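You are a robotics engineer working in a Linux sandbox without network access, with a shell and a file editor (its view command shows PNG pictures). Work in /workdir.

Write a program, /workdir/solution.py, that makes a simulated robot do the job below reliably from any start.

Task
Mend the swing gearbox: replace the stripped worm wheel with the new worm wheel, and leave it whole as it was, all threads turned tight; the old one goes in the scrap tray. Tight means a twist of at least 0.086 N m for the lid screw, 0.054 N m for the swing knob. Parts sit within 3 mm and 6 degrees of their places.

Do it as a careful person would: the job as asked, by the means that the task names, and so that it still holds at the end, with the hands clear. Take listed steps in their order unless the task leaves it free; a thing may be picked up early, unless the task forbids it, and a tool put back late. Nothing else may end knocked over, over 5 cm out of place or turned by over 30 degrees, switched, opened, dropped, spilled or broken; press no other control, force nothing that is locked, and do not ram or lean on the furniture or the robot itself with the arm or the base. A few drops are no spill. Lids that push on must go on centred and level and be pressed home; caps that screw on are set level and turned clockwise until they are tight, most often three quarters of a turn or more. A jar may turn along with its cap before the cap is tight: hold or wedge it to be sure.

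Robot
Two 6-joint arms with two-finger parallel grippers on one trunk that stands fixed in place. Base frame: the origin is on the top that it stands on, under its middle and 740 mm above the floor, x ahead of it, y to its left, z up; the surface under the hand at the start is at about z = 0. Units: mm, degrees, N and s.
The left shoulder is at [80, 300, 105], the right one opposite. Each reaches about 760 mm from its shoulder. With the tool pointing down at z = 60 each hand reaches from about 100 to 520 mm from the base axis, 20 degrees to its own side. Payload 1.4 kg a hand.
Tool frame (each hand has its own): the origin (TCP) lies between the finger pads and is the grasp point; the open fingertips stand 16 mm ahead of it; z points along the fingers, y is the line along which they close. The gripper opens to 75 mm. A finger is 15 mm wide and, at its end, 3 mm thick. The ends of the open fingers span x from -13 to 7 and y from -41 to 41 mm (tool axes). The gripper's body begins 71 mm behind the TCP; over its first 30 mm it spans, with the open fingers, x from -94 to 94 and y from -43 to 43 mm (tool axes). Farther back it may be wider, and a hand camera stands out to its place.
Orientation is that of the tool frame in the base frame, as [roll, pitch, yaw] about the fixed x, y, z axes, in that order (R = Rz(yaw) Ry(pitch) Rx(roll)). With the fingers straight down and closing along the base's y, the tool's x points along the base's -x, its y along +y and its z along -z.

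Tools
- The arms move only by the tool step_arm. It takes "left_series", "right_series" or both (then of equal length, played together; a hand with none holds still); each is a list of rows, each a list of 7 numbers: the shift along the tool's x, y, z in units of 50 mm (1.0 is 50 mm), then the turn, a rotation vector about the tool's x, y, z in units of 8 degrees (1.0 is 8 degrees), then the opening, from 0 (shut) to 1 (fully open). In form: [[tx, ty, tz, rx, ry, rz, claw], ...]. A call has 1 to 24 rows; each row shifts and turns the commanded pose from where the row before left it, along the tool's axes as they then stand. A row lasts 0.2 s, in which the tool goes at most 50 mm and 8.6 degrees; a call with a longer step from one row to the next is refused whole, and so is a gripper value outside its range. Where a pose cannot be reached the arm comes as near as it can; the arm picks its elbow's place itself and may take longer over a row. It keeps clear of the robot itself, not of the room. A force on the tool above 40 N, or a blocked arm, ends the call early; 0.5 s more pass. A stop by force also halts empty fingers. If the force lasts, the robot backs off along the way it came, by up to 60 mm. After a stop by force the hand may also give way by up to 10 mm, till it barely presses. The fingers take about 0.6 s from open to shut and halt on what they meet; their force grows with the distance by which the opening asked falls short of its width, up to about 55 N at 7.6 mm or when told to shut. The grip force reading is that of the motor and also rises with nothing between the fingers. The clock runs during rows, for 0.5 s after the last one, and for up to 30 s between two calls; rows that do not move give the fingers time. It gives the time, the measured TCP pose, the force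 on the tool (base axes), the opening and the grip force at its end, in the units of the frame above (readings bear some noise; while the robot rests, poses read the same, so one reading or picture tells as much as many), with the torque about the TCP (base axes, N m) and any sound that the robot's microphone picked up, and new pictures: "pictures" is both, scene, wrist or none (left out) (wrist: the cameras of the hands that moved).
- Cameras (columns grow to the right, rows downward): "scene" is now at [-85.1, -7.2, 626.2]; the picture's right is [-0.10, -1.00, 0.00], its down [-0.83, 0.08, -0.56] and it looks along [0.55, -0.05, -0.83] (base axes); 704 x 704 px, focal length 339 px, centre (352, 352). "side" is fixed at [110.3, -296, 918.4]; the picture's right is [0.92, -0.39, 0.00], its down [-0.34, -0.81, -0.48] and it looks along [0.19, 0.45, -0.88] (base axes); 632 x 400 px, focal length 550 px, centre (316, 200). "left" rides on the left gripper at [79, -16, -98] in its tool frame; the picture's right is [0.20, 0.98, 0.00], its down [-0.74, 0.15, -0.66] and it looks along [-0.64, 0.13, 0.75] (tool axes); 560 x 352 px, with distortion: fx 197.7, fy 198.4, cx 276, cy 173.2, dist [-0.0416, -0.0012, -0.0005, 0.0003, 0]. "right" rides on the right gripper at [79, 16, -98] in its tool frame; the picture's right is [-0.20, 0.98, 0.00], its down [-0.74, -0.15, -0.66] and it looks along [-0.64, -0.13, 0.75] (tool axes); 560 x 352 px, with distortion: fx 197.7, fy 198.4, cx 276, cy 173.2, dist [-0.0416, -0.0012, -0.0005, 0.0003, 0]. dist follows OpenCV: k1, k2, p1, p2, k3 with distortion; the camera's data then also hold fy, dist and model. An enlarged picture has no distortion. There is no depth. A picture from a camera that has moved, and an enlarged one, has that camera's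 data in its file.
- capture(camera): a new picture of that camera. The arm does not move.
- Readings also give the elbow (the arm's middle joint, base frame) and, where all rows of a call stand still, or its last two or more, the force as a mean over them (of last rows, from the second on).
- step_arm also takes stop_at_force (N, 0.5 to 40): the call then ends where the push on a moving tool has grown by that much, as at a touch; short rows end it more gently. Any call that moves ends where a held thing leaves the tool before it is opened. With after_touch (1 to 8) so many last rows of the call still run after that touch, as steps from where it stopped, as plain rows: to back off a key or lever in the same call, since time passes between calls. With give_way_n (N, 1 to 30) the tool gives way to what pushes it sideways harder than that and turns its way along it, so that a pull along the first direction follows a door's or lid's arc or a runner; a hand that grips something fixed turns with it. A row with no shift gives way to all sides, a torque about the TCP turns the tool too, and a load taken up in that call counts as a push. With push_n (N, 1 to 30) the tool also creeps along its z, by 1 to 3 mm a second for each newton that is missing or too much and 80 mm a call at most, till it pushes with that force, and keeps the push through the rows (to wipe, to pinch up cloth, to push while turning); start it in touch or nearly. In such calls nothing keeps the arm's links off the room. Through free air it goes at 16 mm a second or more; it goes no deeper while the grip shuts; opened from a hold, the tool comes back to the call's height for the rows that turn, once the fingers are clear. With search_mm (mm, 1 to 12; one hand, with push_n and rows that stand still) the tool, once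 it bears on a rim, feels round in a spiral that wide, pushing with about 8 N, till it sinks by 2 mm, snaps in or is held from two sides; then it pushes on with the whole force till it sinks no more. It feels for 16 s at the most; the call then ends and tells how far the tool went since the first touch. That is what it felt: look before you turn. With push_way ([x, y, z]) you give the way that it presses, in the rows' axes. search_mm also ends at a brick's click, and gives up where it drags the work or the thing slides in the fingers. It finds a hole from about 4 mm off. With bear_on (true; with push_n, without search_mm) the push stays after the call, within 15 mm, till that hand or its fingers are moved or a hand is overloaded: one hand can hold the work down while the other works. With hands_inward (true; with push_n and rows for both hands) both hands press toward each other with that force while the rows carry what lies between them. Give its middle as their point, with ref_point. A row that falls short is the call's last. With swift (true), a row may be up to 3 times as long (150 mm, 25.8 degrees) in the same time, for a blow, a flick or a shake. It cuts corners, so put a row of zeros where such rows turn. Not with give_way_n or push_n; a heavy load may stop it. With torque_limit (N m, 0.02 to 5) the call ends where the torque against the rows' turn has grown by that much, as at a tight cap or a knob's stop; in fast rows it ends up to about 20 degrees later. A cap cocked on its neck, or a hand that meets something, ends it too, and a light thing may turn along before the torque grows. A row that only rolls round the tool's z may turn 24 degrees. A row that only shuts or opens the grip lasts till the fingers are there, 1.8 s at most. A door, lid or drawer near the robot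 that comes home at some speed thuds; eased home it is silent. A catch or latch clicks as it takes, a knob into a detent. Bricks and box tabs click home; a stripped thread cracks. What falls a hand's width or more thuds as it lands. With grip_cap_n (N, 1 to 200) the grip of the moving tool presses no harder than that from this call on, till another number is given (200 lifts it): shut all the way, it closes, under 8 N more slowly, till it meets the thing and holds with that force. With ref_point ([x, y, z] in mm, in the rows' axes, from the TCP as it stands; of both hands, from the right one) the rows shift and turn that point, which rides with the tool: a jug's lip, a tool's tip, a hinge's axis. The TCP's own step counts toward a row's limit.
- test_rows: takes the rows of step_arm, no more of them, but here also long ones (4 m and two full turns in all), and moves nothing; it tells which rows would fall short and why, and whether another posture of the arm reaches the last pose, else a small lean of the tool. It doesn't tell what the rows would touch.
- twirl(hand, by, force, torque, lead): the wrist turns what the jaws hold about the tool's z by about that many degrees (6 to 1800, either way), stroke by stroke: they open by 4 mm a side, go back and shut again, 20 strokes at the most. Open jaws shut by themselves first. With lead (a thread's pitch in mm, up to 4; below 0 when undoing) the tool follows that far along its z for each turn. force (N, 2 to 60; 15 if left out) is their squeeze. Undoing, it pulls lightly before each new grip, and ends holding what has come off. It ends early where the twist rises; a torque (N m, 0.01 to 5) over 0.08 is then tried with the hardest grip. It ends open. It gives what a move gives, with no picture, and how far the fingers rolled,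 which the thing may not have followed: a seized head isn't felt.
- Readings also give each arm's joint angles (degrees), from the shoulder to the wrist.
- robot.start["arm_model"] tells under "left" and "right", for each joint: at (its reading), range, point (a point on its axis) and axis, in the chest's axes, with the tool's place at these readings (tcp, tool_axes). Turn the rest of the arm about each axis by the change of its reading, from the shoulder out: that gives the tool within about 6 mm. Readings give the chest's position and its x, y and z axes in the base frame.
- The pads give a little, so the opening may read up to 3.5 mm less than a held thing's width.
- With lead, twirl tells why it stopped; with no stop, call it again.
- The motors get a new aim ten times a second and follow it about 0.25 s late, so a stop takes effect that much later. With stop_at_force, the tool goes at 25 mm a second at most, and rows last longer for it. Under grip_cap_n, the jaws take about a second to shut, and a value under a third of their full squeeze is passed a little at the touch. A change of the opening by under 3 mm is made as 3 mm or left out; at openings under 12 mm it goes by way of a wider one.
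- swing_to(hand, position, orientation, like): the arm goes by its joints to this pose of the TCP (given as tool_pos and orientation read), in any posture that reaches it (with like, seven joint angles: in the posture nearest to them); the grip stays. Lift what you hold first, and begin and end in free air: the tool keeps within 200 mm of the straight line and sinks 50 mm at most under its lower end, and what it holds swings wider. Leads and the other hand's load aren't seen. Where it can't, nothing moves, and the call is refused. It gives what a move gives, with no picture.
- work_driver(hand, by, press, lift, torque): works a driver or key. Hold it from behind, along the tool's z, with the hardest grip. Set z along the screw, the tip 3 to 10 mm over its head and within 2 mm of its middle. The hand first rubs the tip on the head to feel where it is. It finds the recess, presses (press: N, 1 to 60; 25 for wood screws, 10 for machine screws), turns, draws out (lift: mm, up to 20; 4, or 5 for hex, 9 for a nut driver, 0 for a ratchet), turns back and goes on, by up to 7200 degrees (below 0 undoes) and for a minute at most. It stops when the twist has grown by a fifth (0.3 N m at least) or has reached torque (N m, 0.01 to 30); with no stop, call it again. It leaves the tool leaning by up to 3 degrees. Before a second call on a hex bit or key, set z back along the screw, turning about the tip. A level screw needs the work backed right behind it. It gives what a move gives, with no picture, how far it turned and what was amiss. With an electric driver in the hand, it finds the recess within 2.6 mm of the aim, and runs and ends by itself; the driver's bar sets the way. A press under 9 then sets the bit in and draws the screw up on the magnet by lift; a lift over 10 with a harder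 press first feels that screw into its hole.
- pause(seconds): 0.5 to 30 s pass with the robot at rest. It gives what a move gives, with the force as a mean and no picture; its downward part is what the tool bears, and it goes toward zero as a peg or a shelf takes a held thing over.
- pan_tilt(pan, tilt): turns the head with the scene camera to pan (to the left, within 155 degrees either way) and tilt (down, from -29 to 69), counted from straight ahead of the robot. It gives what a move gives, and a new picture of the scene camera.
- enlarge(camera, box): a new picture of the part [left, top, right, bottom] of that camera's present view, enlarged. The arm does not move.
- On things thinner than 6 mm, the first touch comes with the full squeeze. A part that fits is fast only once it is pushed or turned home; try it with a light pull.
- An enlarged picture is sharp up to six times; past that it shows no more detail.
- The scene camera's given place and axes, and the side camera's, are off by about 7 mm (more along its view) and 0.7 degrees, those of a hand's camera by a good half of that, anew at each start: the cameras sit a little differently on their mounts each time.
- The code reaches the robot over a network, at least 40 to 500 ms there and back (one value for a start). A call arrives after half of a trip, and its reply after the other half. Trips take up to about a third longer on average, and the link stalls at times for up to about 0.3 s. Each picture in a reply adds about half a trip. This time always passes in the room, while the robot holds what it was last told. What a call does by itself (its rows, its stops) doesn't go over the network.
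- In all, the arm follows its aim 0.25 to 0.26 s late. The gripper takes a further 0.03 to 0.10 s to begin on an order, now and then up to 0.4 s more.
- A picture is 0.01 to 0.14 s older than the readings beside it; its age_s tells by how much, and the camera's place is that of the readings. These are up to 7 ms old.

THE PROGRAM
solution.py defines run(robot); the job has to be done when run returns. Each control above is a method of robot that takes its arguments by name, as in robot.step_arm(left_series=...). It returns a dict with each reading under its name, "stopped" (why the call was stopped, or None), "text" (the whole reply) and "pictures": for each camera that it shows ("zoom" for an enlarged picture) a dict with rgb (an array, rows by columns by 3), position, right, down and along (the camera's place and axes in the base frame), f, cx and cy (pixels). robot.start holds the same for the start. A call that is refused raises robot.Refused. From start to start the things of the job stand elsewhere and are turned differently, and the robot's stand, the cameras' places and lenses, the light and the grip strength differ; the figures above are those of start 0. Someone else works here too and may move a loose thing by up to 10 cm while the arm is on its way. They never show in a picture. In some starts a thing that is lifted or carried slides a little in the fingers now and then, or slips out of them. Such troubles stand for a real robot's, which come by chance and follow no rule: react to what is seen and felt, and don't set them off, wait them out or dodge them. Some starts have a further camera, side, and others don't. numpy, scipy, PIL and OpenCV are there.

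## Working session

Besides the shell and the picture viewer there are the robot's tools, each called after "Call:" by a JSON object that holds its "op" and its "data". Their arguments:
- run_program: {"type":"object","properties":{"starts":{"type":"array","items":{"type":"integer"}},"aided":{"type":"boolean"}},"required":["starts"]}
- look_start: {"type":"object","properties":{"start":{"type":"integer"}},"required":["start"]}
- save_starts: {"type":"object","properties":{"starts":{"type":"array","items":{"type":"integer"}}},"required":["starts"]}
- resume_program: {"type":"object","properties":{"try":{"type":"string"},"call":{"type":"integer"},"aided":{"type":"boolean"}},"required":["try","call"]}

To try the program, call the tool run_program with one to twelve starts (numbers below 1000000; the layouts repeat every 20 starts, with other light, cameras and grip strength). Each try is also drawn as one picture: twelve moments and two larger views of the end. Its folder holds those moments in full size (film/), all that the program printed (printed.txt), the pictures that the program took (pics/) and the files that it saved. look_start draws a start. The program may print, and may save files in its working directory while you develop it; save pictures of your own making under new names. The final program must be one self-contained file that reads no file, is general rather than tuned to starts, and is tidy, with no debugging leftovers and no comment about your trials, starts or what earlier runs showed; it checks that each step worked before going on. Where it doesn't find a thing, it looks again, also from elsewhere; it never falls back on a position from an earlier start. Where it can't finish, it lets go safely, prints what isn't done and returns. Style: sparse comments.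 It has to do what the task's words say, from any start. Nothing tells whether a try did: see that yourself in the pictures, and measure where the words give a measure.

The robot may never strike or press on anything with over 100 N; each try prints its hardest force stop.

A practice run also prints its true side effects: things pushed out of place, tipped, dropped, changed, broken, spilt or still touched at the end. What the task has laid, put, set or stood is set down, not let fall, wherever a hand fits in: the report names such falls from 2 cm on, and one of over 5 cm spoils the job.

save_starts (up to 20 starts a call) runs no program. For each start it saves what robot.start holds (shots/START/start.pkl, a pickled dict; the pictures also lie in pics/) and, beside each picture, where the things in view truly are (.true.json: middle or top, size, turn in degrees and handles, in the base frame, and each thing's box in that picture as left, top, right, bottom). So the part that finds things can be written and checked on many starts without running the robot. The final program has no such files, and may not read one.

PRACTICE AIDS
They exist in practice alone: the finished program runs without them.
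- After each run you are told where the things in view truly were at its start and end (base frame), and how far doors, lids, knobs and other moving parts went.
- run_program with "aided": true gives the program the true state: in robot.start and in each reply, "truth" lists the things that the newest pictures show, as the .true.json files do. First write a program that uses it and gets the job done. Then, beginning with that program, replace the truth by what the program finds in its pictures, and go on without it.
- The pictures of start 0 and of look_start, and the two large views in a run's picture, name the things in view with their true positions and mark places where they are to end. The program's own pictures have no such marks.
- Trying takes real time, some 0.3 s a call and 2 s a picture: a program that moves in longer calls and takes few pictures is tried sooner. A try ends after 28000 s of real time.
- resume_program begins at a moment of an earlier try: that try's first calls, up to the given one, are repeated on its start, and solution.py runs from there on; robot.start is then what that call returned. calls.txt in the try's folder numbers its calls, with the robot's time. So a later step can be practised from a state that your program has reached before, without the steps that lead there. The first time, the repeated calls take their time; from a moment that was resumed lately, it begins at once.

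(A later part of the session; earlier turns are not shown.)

```bash
cd /workdir && wc -l *.py && cat job.py
```

```text
   357 arm.py
   251 arm_v1.py
    17 build.py
    48 bundle.py
    71 dev.py
    39 devlog.py
    13 drops.py
     7 drv_plain.py
    37 ex.py
   793 job.py
    34 kin.py
    13 lay.py
    16 lib0.py
    37 lib1.py
   112 loose.py
   147 models.py
   141 models_b1.py
    14 mont.py
    17 plot.py
    20 solution.py
   104 survey.py
   120 survey_b1.py
    13 t1.py
    38 t10.py
    30 t11.py
    31 t12.py
    10 t13.py
    11 t14.py
    38 t15.py
    11 t16.py
    11 t17.py
     9 t18.py
    16 t19.py
     8 t2.py
    17 t20.py
    16 t21.py
    16 t22.py
    16 t23.py
    23 t24.py
    17 t25.py
    29 t26.py
    30 t27.py
    19 t28.py
    31 t29.py
     9 t3.py
    13 t30.py
    18 t31.py
    16 t32.py
    20 t4.py
    20 t5.py
     4 t6.py
    14 t7.py
    53 t8.py
    33 t9.py
   311 vis.py
  3359 total
from loose import *
from devlog import err, mark  # dev

REACH = 470
ATTEMPTS = 5


class Part:
    """A thing of the job, and where it stands in the board's frame.

    half is half its size, area what it covers in a picture (mm^2), rests the tilts at which it can lie,
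    grip the TCP's place on it, and waists the height and width of each level at which it can be held."""

    def __init__(self, name, shape, half, colour=None, area=0, rests=(0,), grip=(0, 0, 0), waists=((0, 0),), force=25.0):
        self.name, self.shape, self.half = name, shape, vec(*half)
        self.colour, self.area, self.rests = colour, area, rests
        self.grip, self.waists, self.width, self.force = vec(*grip), waists, waists[0][1], force
        self.opening = min(self.width + 18, OPEN)
        self.round = half[0] == half[1]
        self.pose, self.lost_at, self.seated, self.risen = None, None, False, 0.0

    def middle(self, T):
        return apply(T, self.half[2] * UP)

    def corners(self, T, margin=0.0):
        if self.round:
            return cube(self.middle(T), 0.8 * self.half + margin * vec(1, 1, 0))
        return apply(T, cube(self.half[2] * UP, self.half + margin * vec(1, 1, 0)))

    def lose(self):
        if self.pose is not None:
            self.lost_at = self.pose[:3, 3]
        self.pose, self.seated = None, False


class Threaded(Part):
    """A part that is turned: thread pitch and length in mm, and the twist that it is tightened to."""

    def __init__(self, *looks, pitch, length, torque, **more):
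        super().__init__(*looks, **more)
        self.pitch, self.length, self.torque = pitch, length, torque
        self.strokes = int(np.ceil(2 * length / pitch))
        self.misfit = False


def yaw_of(T):
    return np.degrees(np.arctan2(T[1, 0] - T[0, 1], T[0, 0] + T[1, 1]))


def tilt_of(T):
    return np.degrees(np.arccos(np.clip(T[2, 2], -1, 1)))


def lean_of(tool):
    return 180 - tilt_of(tool)


def upright(T):
    return tilt_of(T) < 7


class Cell:
    """The two hands, the head, and what is known of the things on the board."""

    def __init__(self, robot):
        self.robot, self.head = robot, Head(robot)
        self.knob = Threaded("swing knob", knob(), (11.2, 11.2, 13), "black", 520, (0, 90, 180), grip=(0, 0, 29),
                             waists=((19, 21.8),), force=20, pitch=0.95, length=6.0, torque=0.11)
        self.screw = Threaded("lid screw", screw(), (8.4, 8.4, 7.8), grip=(0, 0, 20),
                              waists=((8, 15.7),), force=40, pitch=0.8, length=3.4, torque=0.15)
        self.lid = Part("lid", lid(), (52, 28, 10), "slate", 6500, grip=(-6, 0, 21), waists=((10, 55.5),), force=30)
        self.old, self.new = (Part(name + " worm wheel", wheel(), (16, 16, 10.4), colour, 800, (0, 117, 180),
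                                   grip=(0, 0, 27), waists=((15, 17.3), (3.9, 30)))
                              for name, colour in (("stripped", "brass"), ("new", "white")))
        self.tray = Part("scrap tray", tray(), (50, 37.5, 11))
        self.parts = [self.knob, self.screw, self.lid, self.old, self.new, self.tray]
        self.box = np.eye(4)
        self.hands, self.hand = {}, None
        self.held, self.grasp, self.span, self.askew = None, None, 0.0, False

    def seat(self, part):
        if part is self.lid:
            return self.box @ frame(LID_SEAT * UP, spin(90))
        if part is self.screw:
            return self.box @ frame((*POST, SCREW_SEAT + part.risen))
        return self.box @ frame((*SPINDLE, (KNOB_SEAT if part is self.knob else WHEEL_SEAT) + part.risen))

    @property
    def closed(self):
        return self.lid.seated and self.held is not self.lid

    @property
    def carried(self):
        return self.hand.pose @ self.grasp

    def things(self, *but):
        """Shapes and poses of the parts that stand in known places; the screw leaves with the lid."""
        but += () if self.closed else (self.screw,)
        return [(p.shape, p.pose) for p in self.parts if p.pose is not None and p not in but]

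    def obstacles(self, *but):
        return bench().among(self.things(*but) + [(housing(), self.box)])

    # Looking

    def lookouts(self):
        """Pictures of the whole board, each with its way to zoom: from the head, then from either hand."""
        if self.held is None:
            self.rest()
        yield self.head.overview(), self.head.zoom
        for side, y in (("left", 110), ("right", -110)):
            if self.held is None or side == self.hand.side:
                self.use(side)
                p = vec(-10, y, 190)
                self.travel(down(p, self.hand.bearing(p)))
                self.sight()
                yield self.hand.picture(), self.hand.close_up

    def spot_tray(self, view):
        T, share = footprint(view, "red", self.tray.half)
        log('spot tray', pr(T), share, err(self.tray, T))
        self.tray.pose = T if share > 0.25 else None
        return share > 0.25

    def spot(self, part):
        """Find a loose thing, wherever and however it lies."""
        part.lose()
        for view, zoom in self.lookouts():
            if self.spot_tray(view) if part is self.tray else self.spot_part(part, view, zoom):
                return
        raise Trouble("the %s isn't in sight" % part.name)

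    def spot_part(self, part, view, zoom):
        known, found = self.obstacles(), [(0.55, None, None)]
        for p, doubt in patches(view, part, part.lost_at, known):
            near = zoom(cube(p, part.half + 25))
            score, T = locate(near, balance(view.image), part, p, known.among([(ground(), np.eye(4))]))
            log('spot', part.name, p, float(doubt), float(score), pr(T), tilt_of(T), err(part, T))
            keep(near, part.shape, T, 'spot ' + part.name)  # dev
            found.append((score - doubt, T, near))
            if score - doubt > 0.9:
                break
        _, T, near = max(found, key=lambda f: f[0])
        if T is None:
            return False
        seat = part.middle(self.seat(part))
        if part.round and tilt_of(T) < 15 and np.linalg.norm(near.on_plane(near.project(part.middle(T)), seat[2]) - seat) < 4:
            T, part.seated = self.seat(part), True
        elif upright(T):
            T = frame(T[:3, 3], spin(yaw_of(T)))
            T[2, 3] = next((z for z in (BOARD_TOP, 0) if abs(T[2, 3] - z) < 3), T[2, 3])
        part.pose = T
        return True

    def sight(self):
        """Measure the hand's true pose; a leaning hand may not have the board in view."""
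        hand = self.hand
        view = hand.picture()
        before = hand.pose  # dev
        seen = hand.fix(view, self.things()) or hand.fix(view, self.things(), wide=True)
        log('  fix', hand.share, gap(hand.pose, before)[:3], pr(hand.pose))
        if not seen and lean_of(hand.pose) < 12:
            raise Trouble("the %s hand's camera doesn't recognise the board" % hand.side)

    def find(self, part, T, reach):
        """Pose of an upright part near T, and the share of its outline that shows there."""
        view = self.hand.close_up(part.corners(T, reach + 2))
        view.covers += self.things(part)
        step = 3.5 * np.linalg.norm(view.pose[:3, 3] - T[:3, 3]) / view.f[0]
        T = slide(view, part.shape, [T], reach, step)[0]
        T, share, _ = fit(view, part.shape, T, (1.5, 1.5, 0.3, 0.3, 0.3, 0.1 if part.round else 2))
        log('  find', part.name, pr(T), share, err(part, T))
        keep(view, part.shape, T, part.name)  # dev
        return T, share

    def look(self, part, reach=3.0):
        """Measure where a standing thing is, with the hand's camera."""
        if part.seated:
            return self.look_at_box()
        T, share = self.find(part, part.pose, reach)
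        if share < 0.42:
            part.lose()
            raise Trouble("the %s isn't where it was" % part.name)
        part.pose = T

    def screw_rise(self, T):
        """How far the screw stands above T, by the size of its head in the picture; infinite if it has tipped."""
        view, shape = self.hand.close_up(self.screw.corners(raised(T, 2), 7)), self.screw.shape
        view.covers = []
        starts = slide(view, shape, [raised(T, dz) for dz in (-3, 0, 3, 6)], 5, 0.4)
        S, share, _ = max((fit(view, shape, S, (3, 3, 3, 1.5, 1.5, 0.1)) for S in starts), key=lambda f: f[1])
        log('  screw', gap(S, T)[:3], share, err(self.screw, S))
        keep(view, shape, S, 'screw')  # dev
        return S[2, 3] - T[2, 3] if share > 0.55 else np.inf

    def screw_hangs(self):
        """Whether the screw sits right in the held lid: it may rise only from the start of its thread."""
        T = self.carried @ frame((POST[1], 0, 20.2))
        return self.screw_rise(raised(T, max(0, SCREW_SEAT + self.screw.length - T[2, 3]))) < 2

    def shows_seated(self, part):
        self.sight()
        seat = self.seat(part)
        if part is self.screw:
            return self.screw_rise(seat) < 1.8
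        T, share = self.find(part, seat, 5)
        log('  seated', part.name, gap(T, seat)[:3], share)
        return share > 0.42 and np.linalg.norm(gap(T, seat)[:3]) < 3 and (part is not self.lid or self.shows_seated(self.screw))

    def box_view(self):
        view = self.hand.close_up(cube(40 * UP, (30, 54, 12)))
        view.covers += self.things(self.lid)
        return (view, self.lid.shape, self.seat(self.lid)) if self.closed else (view, housing(), self.box)

    def look_at_box(self):
        """The gearbox has some play in its frame."""
        view, shape, T = self.box_view()
        S, share, _ = fit(view, shape, T, (0.8, 0.8, 0.2, 0.2, 0.2, 0.7), reach=8)
        log('  boxpose', share, pr(S), err(self.lid, S) if shape is self.lid.shape else '')
        keep(view, shape, S, 'boxpose')  # dev
        if share > 0.45:
            S = S @ inv(T) @ self.box
            self.box = frame(S[:3, 3] * (1, 1, 0), spin(yaw_of(S)))
            for part in self.parts:
                if part.seated and part is not self.held:
                    part.pose = self.seat(part)

    def box_rests(self, lift):
        """Whether the gearbox stayed in its frame while the held part rose by lift."""
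        view, shape, T = self.box_view()

        def match(T):
            starts = (T, slide(view, shape, [T], 2, 0.4)[0])
            fits = [fit(view, shape, S, (0.7, 0.7, 0.2, 0.2, 0.2, 0.6)) for S in starts]
            return max(share - 0.1 * max(0, np.linalg.norm(gap(S, T)[:3]) - 1) for S, share, _ in fits)
        log('  rests', lift, match(T), match(raised(T, lift)), err('housing'))
        keep(view, shape, T, 'rests')  # dev
        return match(T) > (0.52 if self.held is self.lid else max(0.5, match(raised(T, lift)) - 0.05))

    def holds(self):
        self.hand.settle()
        return abs(self.hand.width - self.span) < 2.5

    def check_grasp(self):
        """See how the held part sits in the fingers."""
        hand, part = self.hand, self.held
        if not self.holds():
            raise Trouble("the %s has left the fingers" % part.name)
        if self.askew:
            return
        T = self.carried
        view = hand.close_up(part.corners(T, 5))
        view.covers = view.covers[:1]
        fits, spread = [], (1, 1, 0.7, *((1.5, 1.5, 0.1) if part.round else (0.3, 2, 0.5)))
        for pitch in (0, -4, 4):
            slips = [frame(dz * UP, rot(vec(0, np.radians(pitch), 0))) for dz in (0, 2, 4)]
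            for S in slide(view, part.shape, [hand.pose @ slip @ self.grasp for slip in slips], 4, 0.4)[:2 if pitch else 3]:
                S, share, _ = fit(view, part.shape, S, spread)
                change = gap(S, T)
                fits.append((share - 0.015 * np.linalg.norm(change[:3]) - 0.6 * np.linalg.norm(change[3:]), S))
        share, S = max(fits, key=lambda f: f[0])
        G = inv(hand.pose) @ S
        log('  grasp', part.name, float(share), gap(G, self.grasp)[:3], np.degrees(gap(G, self.grasp)[3:]), G[:3, 3], err(part, S))
        keep(view, part.shape, S, 'held ' + part.name)  # dev
        if share > 0.45:
            self.set_grasp(G)
            hand.off_centre = float(np.clip(G[1, 3], -1.2, 1.2))

    # Moving

    def stretch(self, side, *poses):
        far = [np.linalg.norm(T[:2, 3] - self.hands[side].base[:2]) for T in poses]
        return max(max(far), 570 - min(far))

    def hand_for(self, *poses, liked="right"):
        return min(self.hands, key=lambda side: max(self.stretch(side, *poses), 410) - (side == liked))

    def rest(self):
        hand = self.hand
        if hand is not None:
            out = 1 if hand.side == "left" else -1
            goal = inv(hand.board) @ down((200, 365 * out, 115), 25 * out)
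            if np.linalg.norm(gap(goal, hand.pose)[:3]) > 20:
                self.travel(goal)

    def use(self, side):
        if self.hand is not self.hands[side]:
            self.rest()
        hand = self.hand = self.hands[side]
        for p in ((-20, 150, 140), (-50, 110, 160), (20, 180, 130), (-30, 60, 170)):
            if hand.ready:
                return
            p = vec(*p) * (1, 1 if side == "left" else -1, 1)
            hand.go(raised(hand.pose, max(0, p[2] - hand.pose[2, 3])), down(p, hand.bearing(p)))
            hand.ready = hand.calibrate() and hand.fix(hand.picture(), self.things(), wide=True)
            log('ready', side, hand.ready, pr(hand.pose), getattr(hand, 'share', None))
        if not hand.ready:
            raise Trouble("the %s hand's camera doesn't recognise the board" % side)

    def travel(self, goal, opening=None):
        """Go to goal over everything that stands on the board."""
        hand, start = self.hand, self.hand.pose
        hand.lag = hand.usual_lag
        X = np.vstack([gripper_points(OPEN)] + [apply(G, shape.skin) for shape, G in hand.load])
        hang = -min((X @ T[2, :3]).min() for T in (start, goal))
        top = hang + max([SPINDLE_TOP + 5] + [p.pose[2, 3] + 2 * p.half[2] for p in self.parts if p.pose is not None]) + 8
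        if start[2, 3] < top - 2:
            hand.go(raised(start, top - start[2, 3]), step=12)
        hand.go(*[raised(goal, top - goal[2, 3])] * int(goal[2, 3] < top - 2), goal, opening=opening)
< truncated lines 367-501 >
...maximum(0, np.abs(reach - 290) - 60) / 3 + np.linalg.norm(middle - near, axis=1) / 15)
            k = cost.argmin()
            log('free spot', part.name, pr(poses[k]), cost[k], known[k], seen[k], reach[k])
            spots.append((part.shape, poses[k]))
        return spots[-1][1]

    def landing(self, T):
        """The most upright pose in which the hand can set the held part down at T."""
        part, room, options = self.held, self.obstacles(), []
        rolls = np.arange(-90, 91, 15)
        for roll in rolls if part.round else [0]:
            yaw = self.hand.bearing(T[:3, 3]) + roll if part.round else yaw_of(T)
            for tilt in range(-175, 180, 5) if self.askew else [0]:
                R = spin(yaw) @ rot(vec(0, np.radians(tilt), 0))
                S = frame(T[:3, 3] - (*R[:2, 2] * part.half[2], (part.shape.skin @ R[2]).min() * (tilt != 0)), R)
                goal = S @ inv(self.grasp)
                if lean_of(goal) < 50:
                    options.append((self.awkward(goal, self.span + 18, room) + abs(tilt) / 6 + abs(roll) / 90, S))
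        log('  landing', min(o[0] for o in options), tilt_of(min(options, key=lambda option: option[0])[1]))
        return min(options, key=lambda option: option[0])[1]

    def put(self, T):
        """Set the held part down at T."""
        hand, part, T = self.hand, self.held, self.landing(T)
        self.travel(raised(T @ inv(self.grasp), 25))
        hand.anchor()
        self.sight()
        self.check_grasp()
        goal = T @ inv(self.grasp)
        hand.stroke(raised(goal, 5), 10)
        self.sight()
        hand.sink(raised(hand.pose, goal[2, 3] - hand.pose[2, 3] - 3.5))
        log('  put', pr(self.carried))
        self.let_go()
        part.pose[2, 3] = T[2, 3]
        hand.go(raised(hand.pose, 32), step=10)
        if self.askew:
            return self.spot(part)
        self.sight()
        self.look(part, 5)

    def fetch(self, part, goal, liked="right"):
        """Get a part into a hand that also reaches goal. One that lies tilted or far off is first stood elsewhere."""
        for _ in range(12):
            if self.held is part and part.seated:
                self.draw_out(9, 50)
            if self.held is part:
                if self.stretch(self.hand.side, goal) < REACH and (part is self.old or not self.askew):
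                    return
                self.put(self.free_spot(part, near=goal[:2, 3]))
            if part.pose is None:
                self.spot(part)
            side = self.hand_for(part.pose, goal, liked=liked)
            self.use(side if self.stretch(side, part.pose, goal) < REACH else self.hand_for(part.pose))
            (self.take if upright(part.pose) else self.pick_up)(part)
        raise Trouble("the %s doesn't stand up" % part.name)

    def park(self, part, *later):
        """Stand a part that has come off on the board, leaving room for later ones."""
        if part.pose is None or not upright(part.pose):
            self.fetch(part, self.box)
            self.put(self.free_spot(*later, part))

    def draw_out(self, *lifts):
        """Lift the held part straight out of its seat, and see that the gearbox stays behind."""
        hand, start = self.hand, self.hand.pose
        for dz in lifts:
            hand.lift(raised(start, dz))
            self.sight()
            if not self.box_rests(hand.pose[2, 3] - start[2, 3]):
                hand.go(raised(start, -2), step=2)
                raise Trouble("the %s doesn't come off the gearbox" % self.held.name)
        self.held.seated = False

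    def over_seat(self, yaw, z):
        """Tool pose that has the held part over its seat, with its foot at height z."""
        return frame((*self.seat(self.held)[:2, 3], z), spin(yaw)) @ inv(self.grasp)

    def thread_on(self, yaw, depth, tolerance):
        """Lower the held part over the spindle, so far past its tip."""
        hand = self.hand
        self.travel(self.over_seat(yaw, SPINDLE_TOP + 20))
        hand.anchor()
        for aside in ((0, 0), (0, 0), (1.3, 0), (-1.3, 0), (0, 1.2), (0, -1.2)):
            self.sight()
            self.look_at_box()
            self.check_grasp()
            aside = frame((*aside, 0))
            self.align(self.over_seat(yaw, SPINDLE_TOP + 4) @ aside, tolerance)
            hand.sink(self.over_seat(yaw, SPINDLE_TOP - depth - 2) @ aside, 2)
            log('  thread on', pr(self.carried), err(self.held, self.carried))
            if self.carried[2, 3] < SPINDLE_TOP - depth + 2:
                self.held.seated = True
                return
            hand.go(self.over_seat(yaw, SPINDLE_TOP + 20), step=4)
        raise Trouble("the %s doesn't go over the spindle" % self.held.name)

    # Threads

    def turn(self, by, dz=0.0, **options):
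        """Turn the held part about its upright axis."""
        hand, C = self.hand, frame(self.carried[:3, 3] * (1, 1, 0))
        T, n = hand.pose, int(np.ceil(abs(by) / 7.6))
        return hand.follow([C @ frame(dz * t * UP, spin(by * t)) @ inv(C) @ T for t in np.arange(1, n + 1) / n], **options)

    def grip_thread(self, part, roll, force=None):
        """Take a new grip on a part that sits on its thread, with the wrist rolled so far."""
        yaw = self.hand.bearing(self.seat(part)[:3, 3]) + roll
        if self.held is not part:
            return self.take(part, yaw)
        self.let_go()
        goal = self.grip_pose(part, yaw)
        self.hand.go(raised(goal, 8))
        self.hand.stroke(goal, 6)
        self.clasp(part, force)

    def loosen(self, part):
        """Undo a thread. One that was put back at its very start comes free only after a turn inward."""
        self.use(self.hand_for(self.box))
        strokes = int(np.ceil(2 * (part.length - part.risen) / part.pitch)) + 1
        if part.risen == part.length:
            self.grip_thread(part, -30)
            self.turn(-50, -1)
            self.turn(160, -0.5)
            strokes = 4
        for n in range(strokes):
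            self.grip_thread(part, -90, 32)
            self.turn(180, min(part.pitch / 2, part.length - part.risen))
            part.risen = min(part.risen + part.pitch / 2, part.length)
            log('  undo', n, pr(self.carried), self.hand.reply[self.hand.side + '_ft_torque'])
        part.misfit = False

    def tighten(self, part):
        """Turn a thread home by half turns, till the twist rises twice in a row."""
        if self.held is not part:
            self.use(self.hand_for(self.box, liked=self.hand.side))
        hand, firm = self.hand, 0
        for n in range(part.strokes + 10):
            if n or self.held is not part:
                self.grip_thread(part, 90, part.force + 4 * max(0, n - part.strokes - 1))
            stopped = self.turn(-180, -part.pitch / 2 - 0.5, torque_limit=part.torque)
            turned = hand.bearing(self.carried[:3, 3]) + 90 - hand.split(hand.pose)[3]
            part.risen = max(0.0, part.risen - part.pitch * turned / 360)
            log('  tighten', n, stopped, turned, part.risen, pr(self.carried), hand.reply[hand.side + '_ft_torque'], err(part, self.seat(part), True))
            firm = firm + 1 if stopped and (not firm or turned < 70) else int(stopped)
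            if firm == 2:
                break
        self.let_go()
        hand.go(raised(hand.pose, 25), step=8)
        self.sight()
        self.look_at_box()
        part.misfit = firm < 2 or part.risen > 1.5 or not self.shows_seated(part)
        if part.misfit:
            raise Trouble("the %s doesn't screw home" % part.name)

    def unscrew_knob(self):
        self.loosen(self.knob)
        self.draw_out(8, 20)

    def unscrew_lid(self):
        self.loosen(self.screw)
        self.let_go()
        self.take(self.lid)
        self.draw_out(44)

    # The job's steps; each may be called again after a mishap

    def survey(self):
        self.head.find_board()
        self.hands = self.hands or {side: Hand(self.robot, side, self.head.board) for side in ("right", "left")}
        for part in (self.knob, self.screw, self.lid, self.old):
            part.pose, part.seated = self.seat(part), True
        for part in (self.tray, self.new):
            self.spot(part)

    def knob_off(self):
        if self.knob.seated:
            self.unscrew_knob()
        self.park(self.knob, self.lid)

    def lid_off(self):
        if self.lid.seated:
            self.unscrew_lid()
        self.park(self.lid)

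    def scrapped(self):
        old, tray = self.old, self.tray
        if self.held is old or old.pose is None:
            return False
        inside = np.abs(apply(inv(tray.pose), old.middle(old.pose)))
        return (inside < tray.half * (1, 1, 2) - (8, 8, -2)).all()

    def old_out(self):
        old, tray = self.old, self.tray
        if tray.pose is None:
            self.spot(tray)
        if old.pose is None and self.held is not old:
            self.spot(tray)
            self.spot(old)
        if not self.scrapped():
            self.fetch(old, tray.pose, self.hand.side)
            self.travel(raised(self.landing(raised(tray.pose, 4)), 54) @ inv(self.grasp))
            self.sight()
            if not self.spot_tray(self.hand.picture()):
                self.spot(tray)
            self.fetch(old, tray.pose)
            self.put(raised(tray.pose, 4))
        if not self.scrapped():
            raise Trouble("the stripped worm wheel isn't in the tray")

    def new_in(self):
        new = self.new
        if new.pose is None and self.held is not new:
            self.spot(new)
        if new.seated:
            return
        self.fetch(new, self.box, self.hand.side)
        hand, yaw = self.hand, self.best_yaw(new, raised(self.seat(new), 45))
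        self.thread_on(yaw, 7, 0.9)
        hand.sink(self.over_seat(yaw, WHEEL_SEAT - 5))
        log('  home', pr(self.carried), err(new, self.carried))
        self.let_go()
        hand.go(raised(hand.pose, 40), step=8)
        self.sight()
        self.look_at_box()
        if not self.shows_seated(new):
            new.lose()
            raise Trouble("the new worm wheel isn't down on its seat")

    def right_screw(self):
        """Set the lid down and nudge its tipped screw from two sides, so that it drops back."""
        hand, lid = self.hand, self.lid
        self.put(self.free_spot(lid))
        p = apply(lid.pose, (POST[1], 0, 44))
        for roll in (-45, 45):
            goal = down(p, hand.bearing(p) + roll)
            self.travel(raised(goal, 25), 62)
            self.sight()
            self.align(goal, 1.5)
            for opening in (*np.linspace(58, 20, 8), 20, 20, 62, 62):
                hand.send([hand.command], opening)
        hand.go(raised(hand.pose, 25))

    def set_lid(self):
        """Lower the lid over the spindle; its screw, which is pushed up if it misses, must find the post."""
        lid = self.lid
        self.fetch(lid, self.box)
        hand, yaw = self.hand, yaw_of(self.seat(lid))
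        for _ in range(4):
            self.travel(self.over_seat(yaw, 84))
            hand.anchor()
            self.sight()
            self.look_at_box()
            self.check_grasp()
            if not self.screw_hangs():
                self.right_screw()
                raise Trouble("the screw had tipped in the lid")
            self.align(self.over_seat(yaw, 56), 1.3)
            self.check_grasp()
            self.align(self.over_seat(yaw, 46), 0.5)
            for z in (39, 36, LID_SEAT - 4):
                hand.sink(self.over_seat(yaw, z), 2)
                self.sight()
                self.check_grasp()
                log('  lid', pr(self.carried), err(lid, self.carried))
                if not self.screw_hangs():
                    break
            else:
                if self.carried[2, 3] < LID_SEAT + 2:
                    lid.seated = True
                    return self.let_go()
            hand.lift(raised(hand.pose, 25))
        raise Trouble("the lid doesn't go home")

    def lid_on(self):
        if self.screw.misfit:
            self.unscrew_lid()
        if not self.lid.seated:
            self.set_lid()
        self.tighten(self.screw)

    def knob_on(self):
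        knob = self.knob
        if knob.misfit:
            self.unscrew_knob()
        if not knob.seated:
            self.fetch(knob, self.box)
            self.thread_on(self.hand.bearing(self.seat(knob)[:3, 3]) + 90, 5.5, 0.6)
        self.tighten(knob)

    def recover(self):
        """Get clear after a mishap, and see what has become of a part that left the fingers."""
        hand, part = self.hand, self.held
        if hand is None:
            return
        lost = part is not None and part is not self.screw and not self.holds()
        if lost or part is not None and part.seated:
            self.let_go()
        hand.anchor()
        hand.go(raised(hand.pose, np.clip(130 - hand.pose[2, 3], 0, 25)), step=8)
        if lost:
            over_seat = np.linalg.norm(gap(part.pose, self.seat(part))[:2]) < 10
            part.lose()
            if over_seat and self.shows_seated(part):
                part.pose, part.seated = self.seat(part), True

    def attempt(self, step):
        for n in range(ATTEMPTS):
            try:
                if n:
                    self.recover()
                return step()
            except (Trouble, self.robot.Refused) as trouble:
                log('TROUBLE', step.__name__, trouble)
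                mark('trouble', self)  # dev
                print("Mishap:", trouble)
        raise Trouble("no way on after %d attempts" % ATTEMPTS)

    def withdraw(self):
        """Set down what is held, if need be straight below, and take the hand away."""
        try:
            self.recover()
            if self.held is not None:
                self.put(self.free_spot(self.held))
        except (Trouble, self.robot.Refused):
            if self.held is not None:
                self.hand.lower(self.carried[2, 3] + 5)
                self.let_go()
        self.rest()


def run(robot):
    cell = Cell(robot)
    steps = [(cell.survey, "find the things"), (cell.knob_off, "take the knob off"), (cell.lid_off, "take the lid off"),
             (cell.old_out, "put the stripped wheel in the tray"), (cell.new_in, "fit the new wheel"),
             (cell.lid_on, "screw the lid on"), (cell.knob_on, "screw the knob on"), (cell.rest, "take the hand away")]
    robot.cell = cell  # dev
    try:
        while steps:
            mark(steps[0][0].__name__, cell)  # dev
            cell.attempt(steps[0][0])
            steps.pop(0)
        print("The gearbox is mended.")
    except Exception as failure:
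        log('FAILED', repr(failure), __import__('traceback').format_exc())
        print("Stopped: %s. Not done: %s." % (failure, ", ".join(words for _, words in steps)))
        try:
            cell.withdraw()
        except Exception as failure:
            print("The hand could not withdraw:", failure)
```

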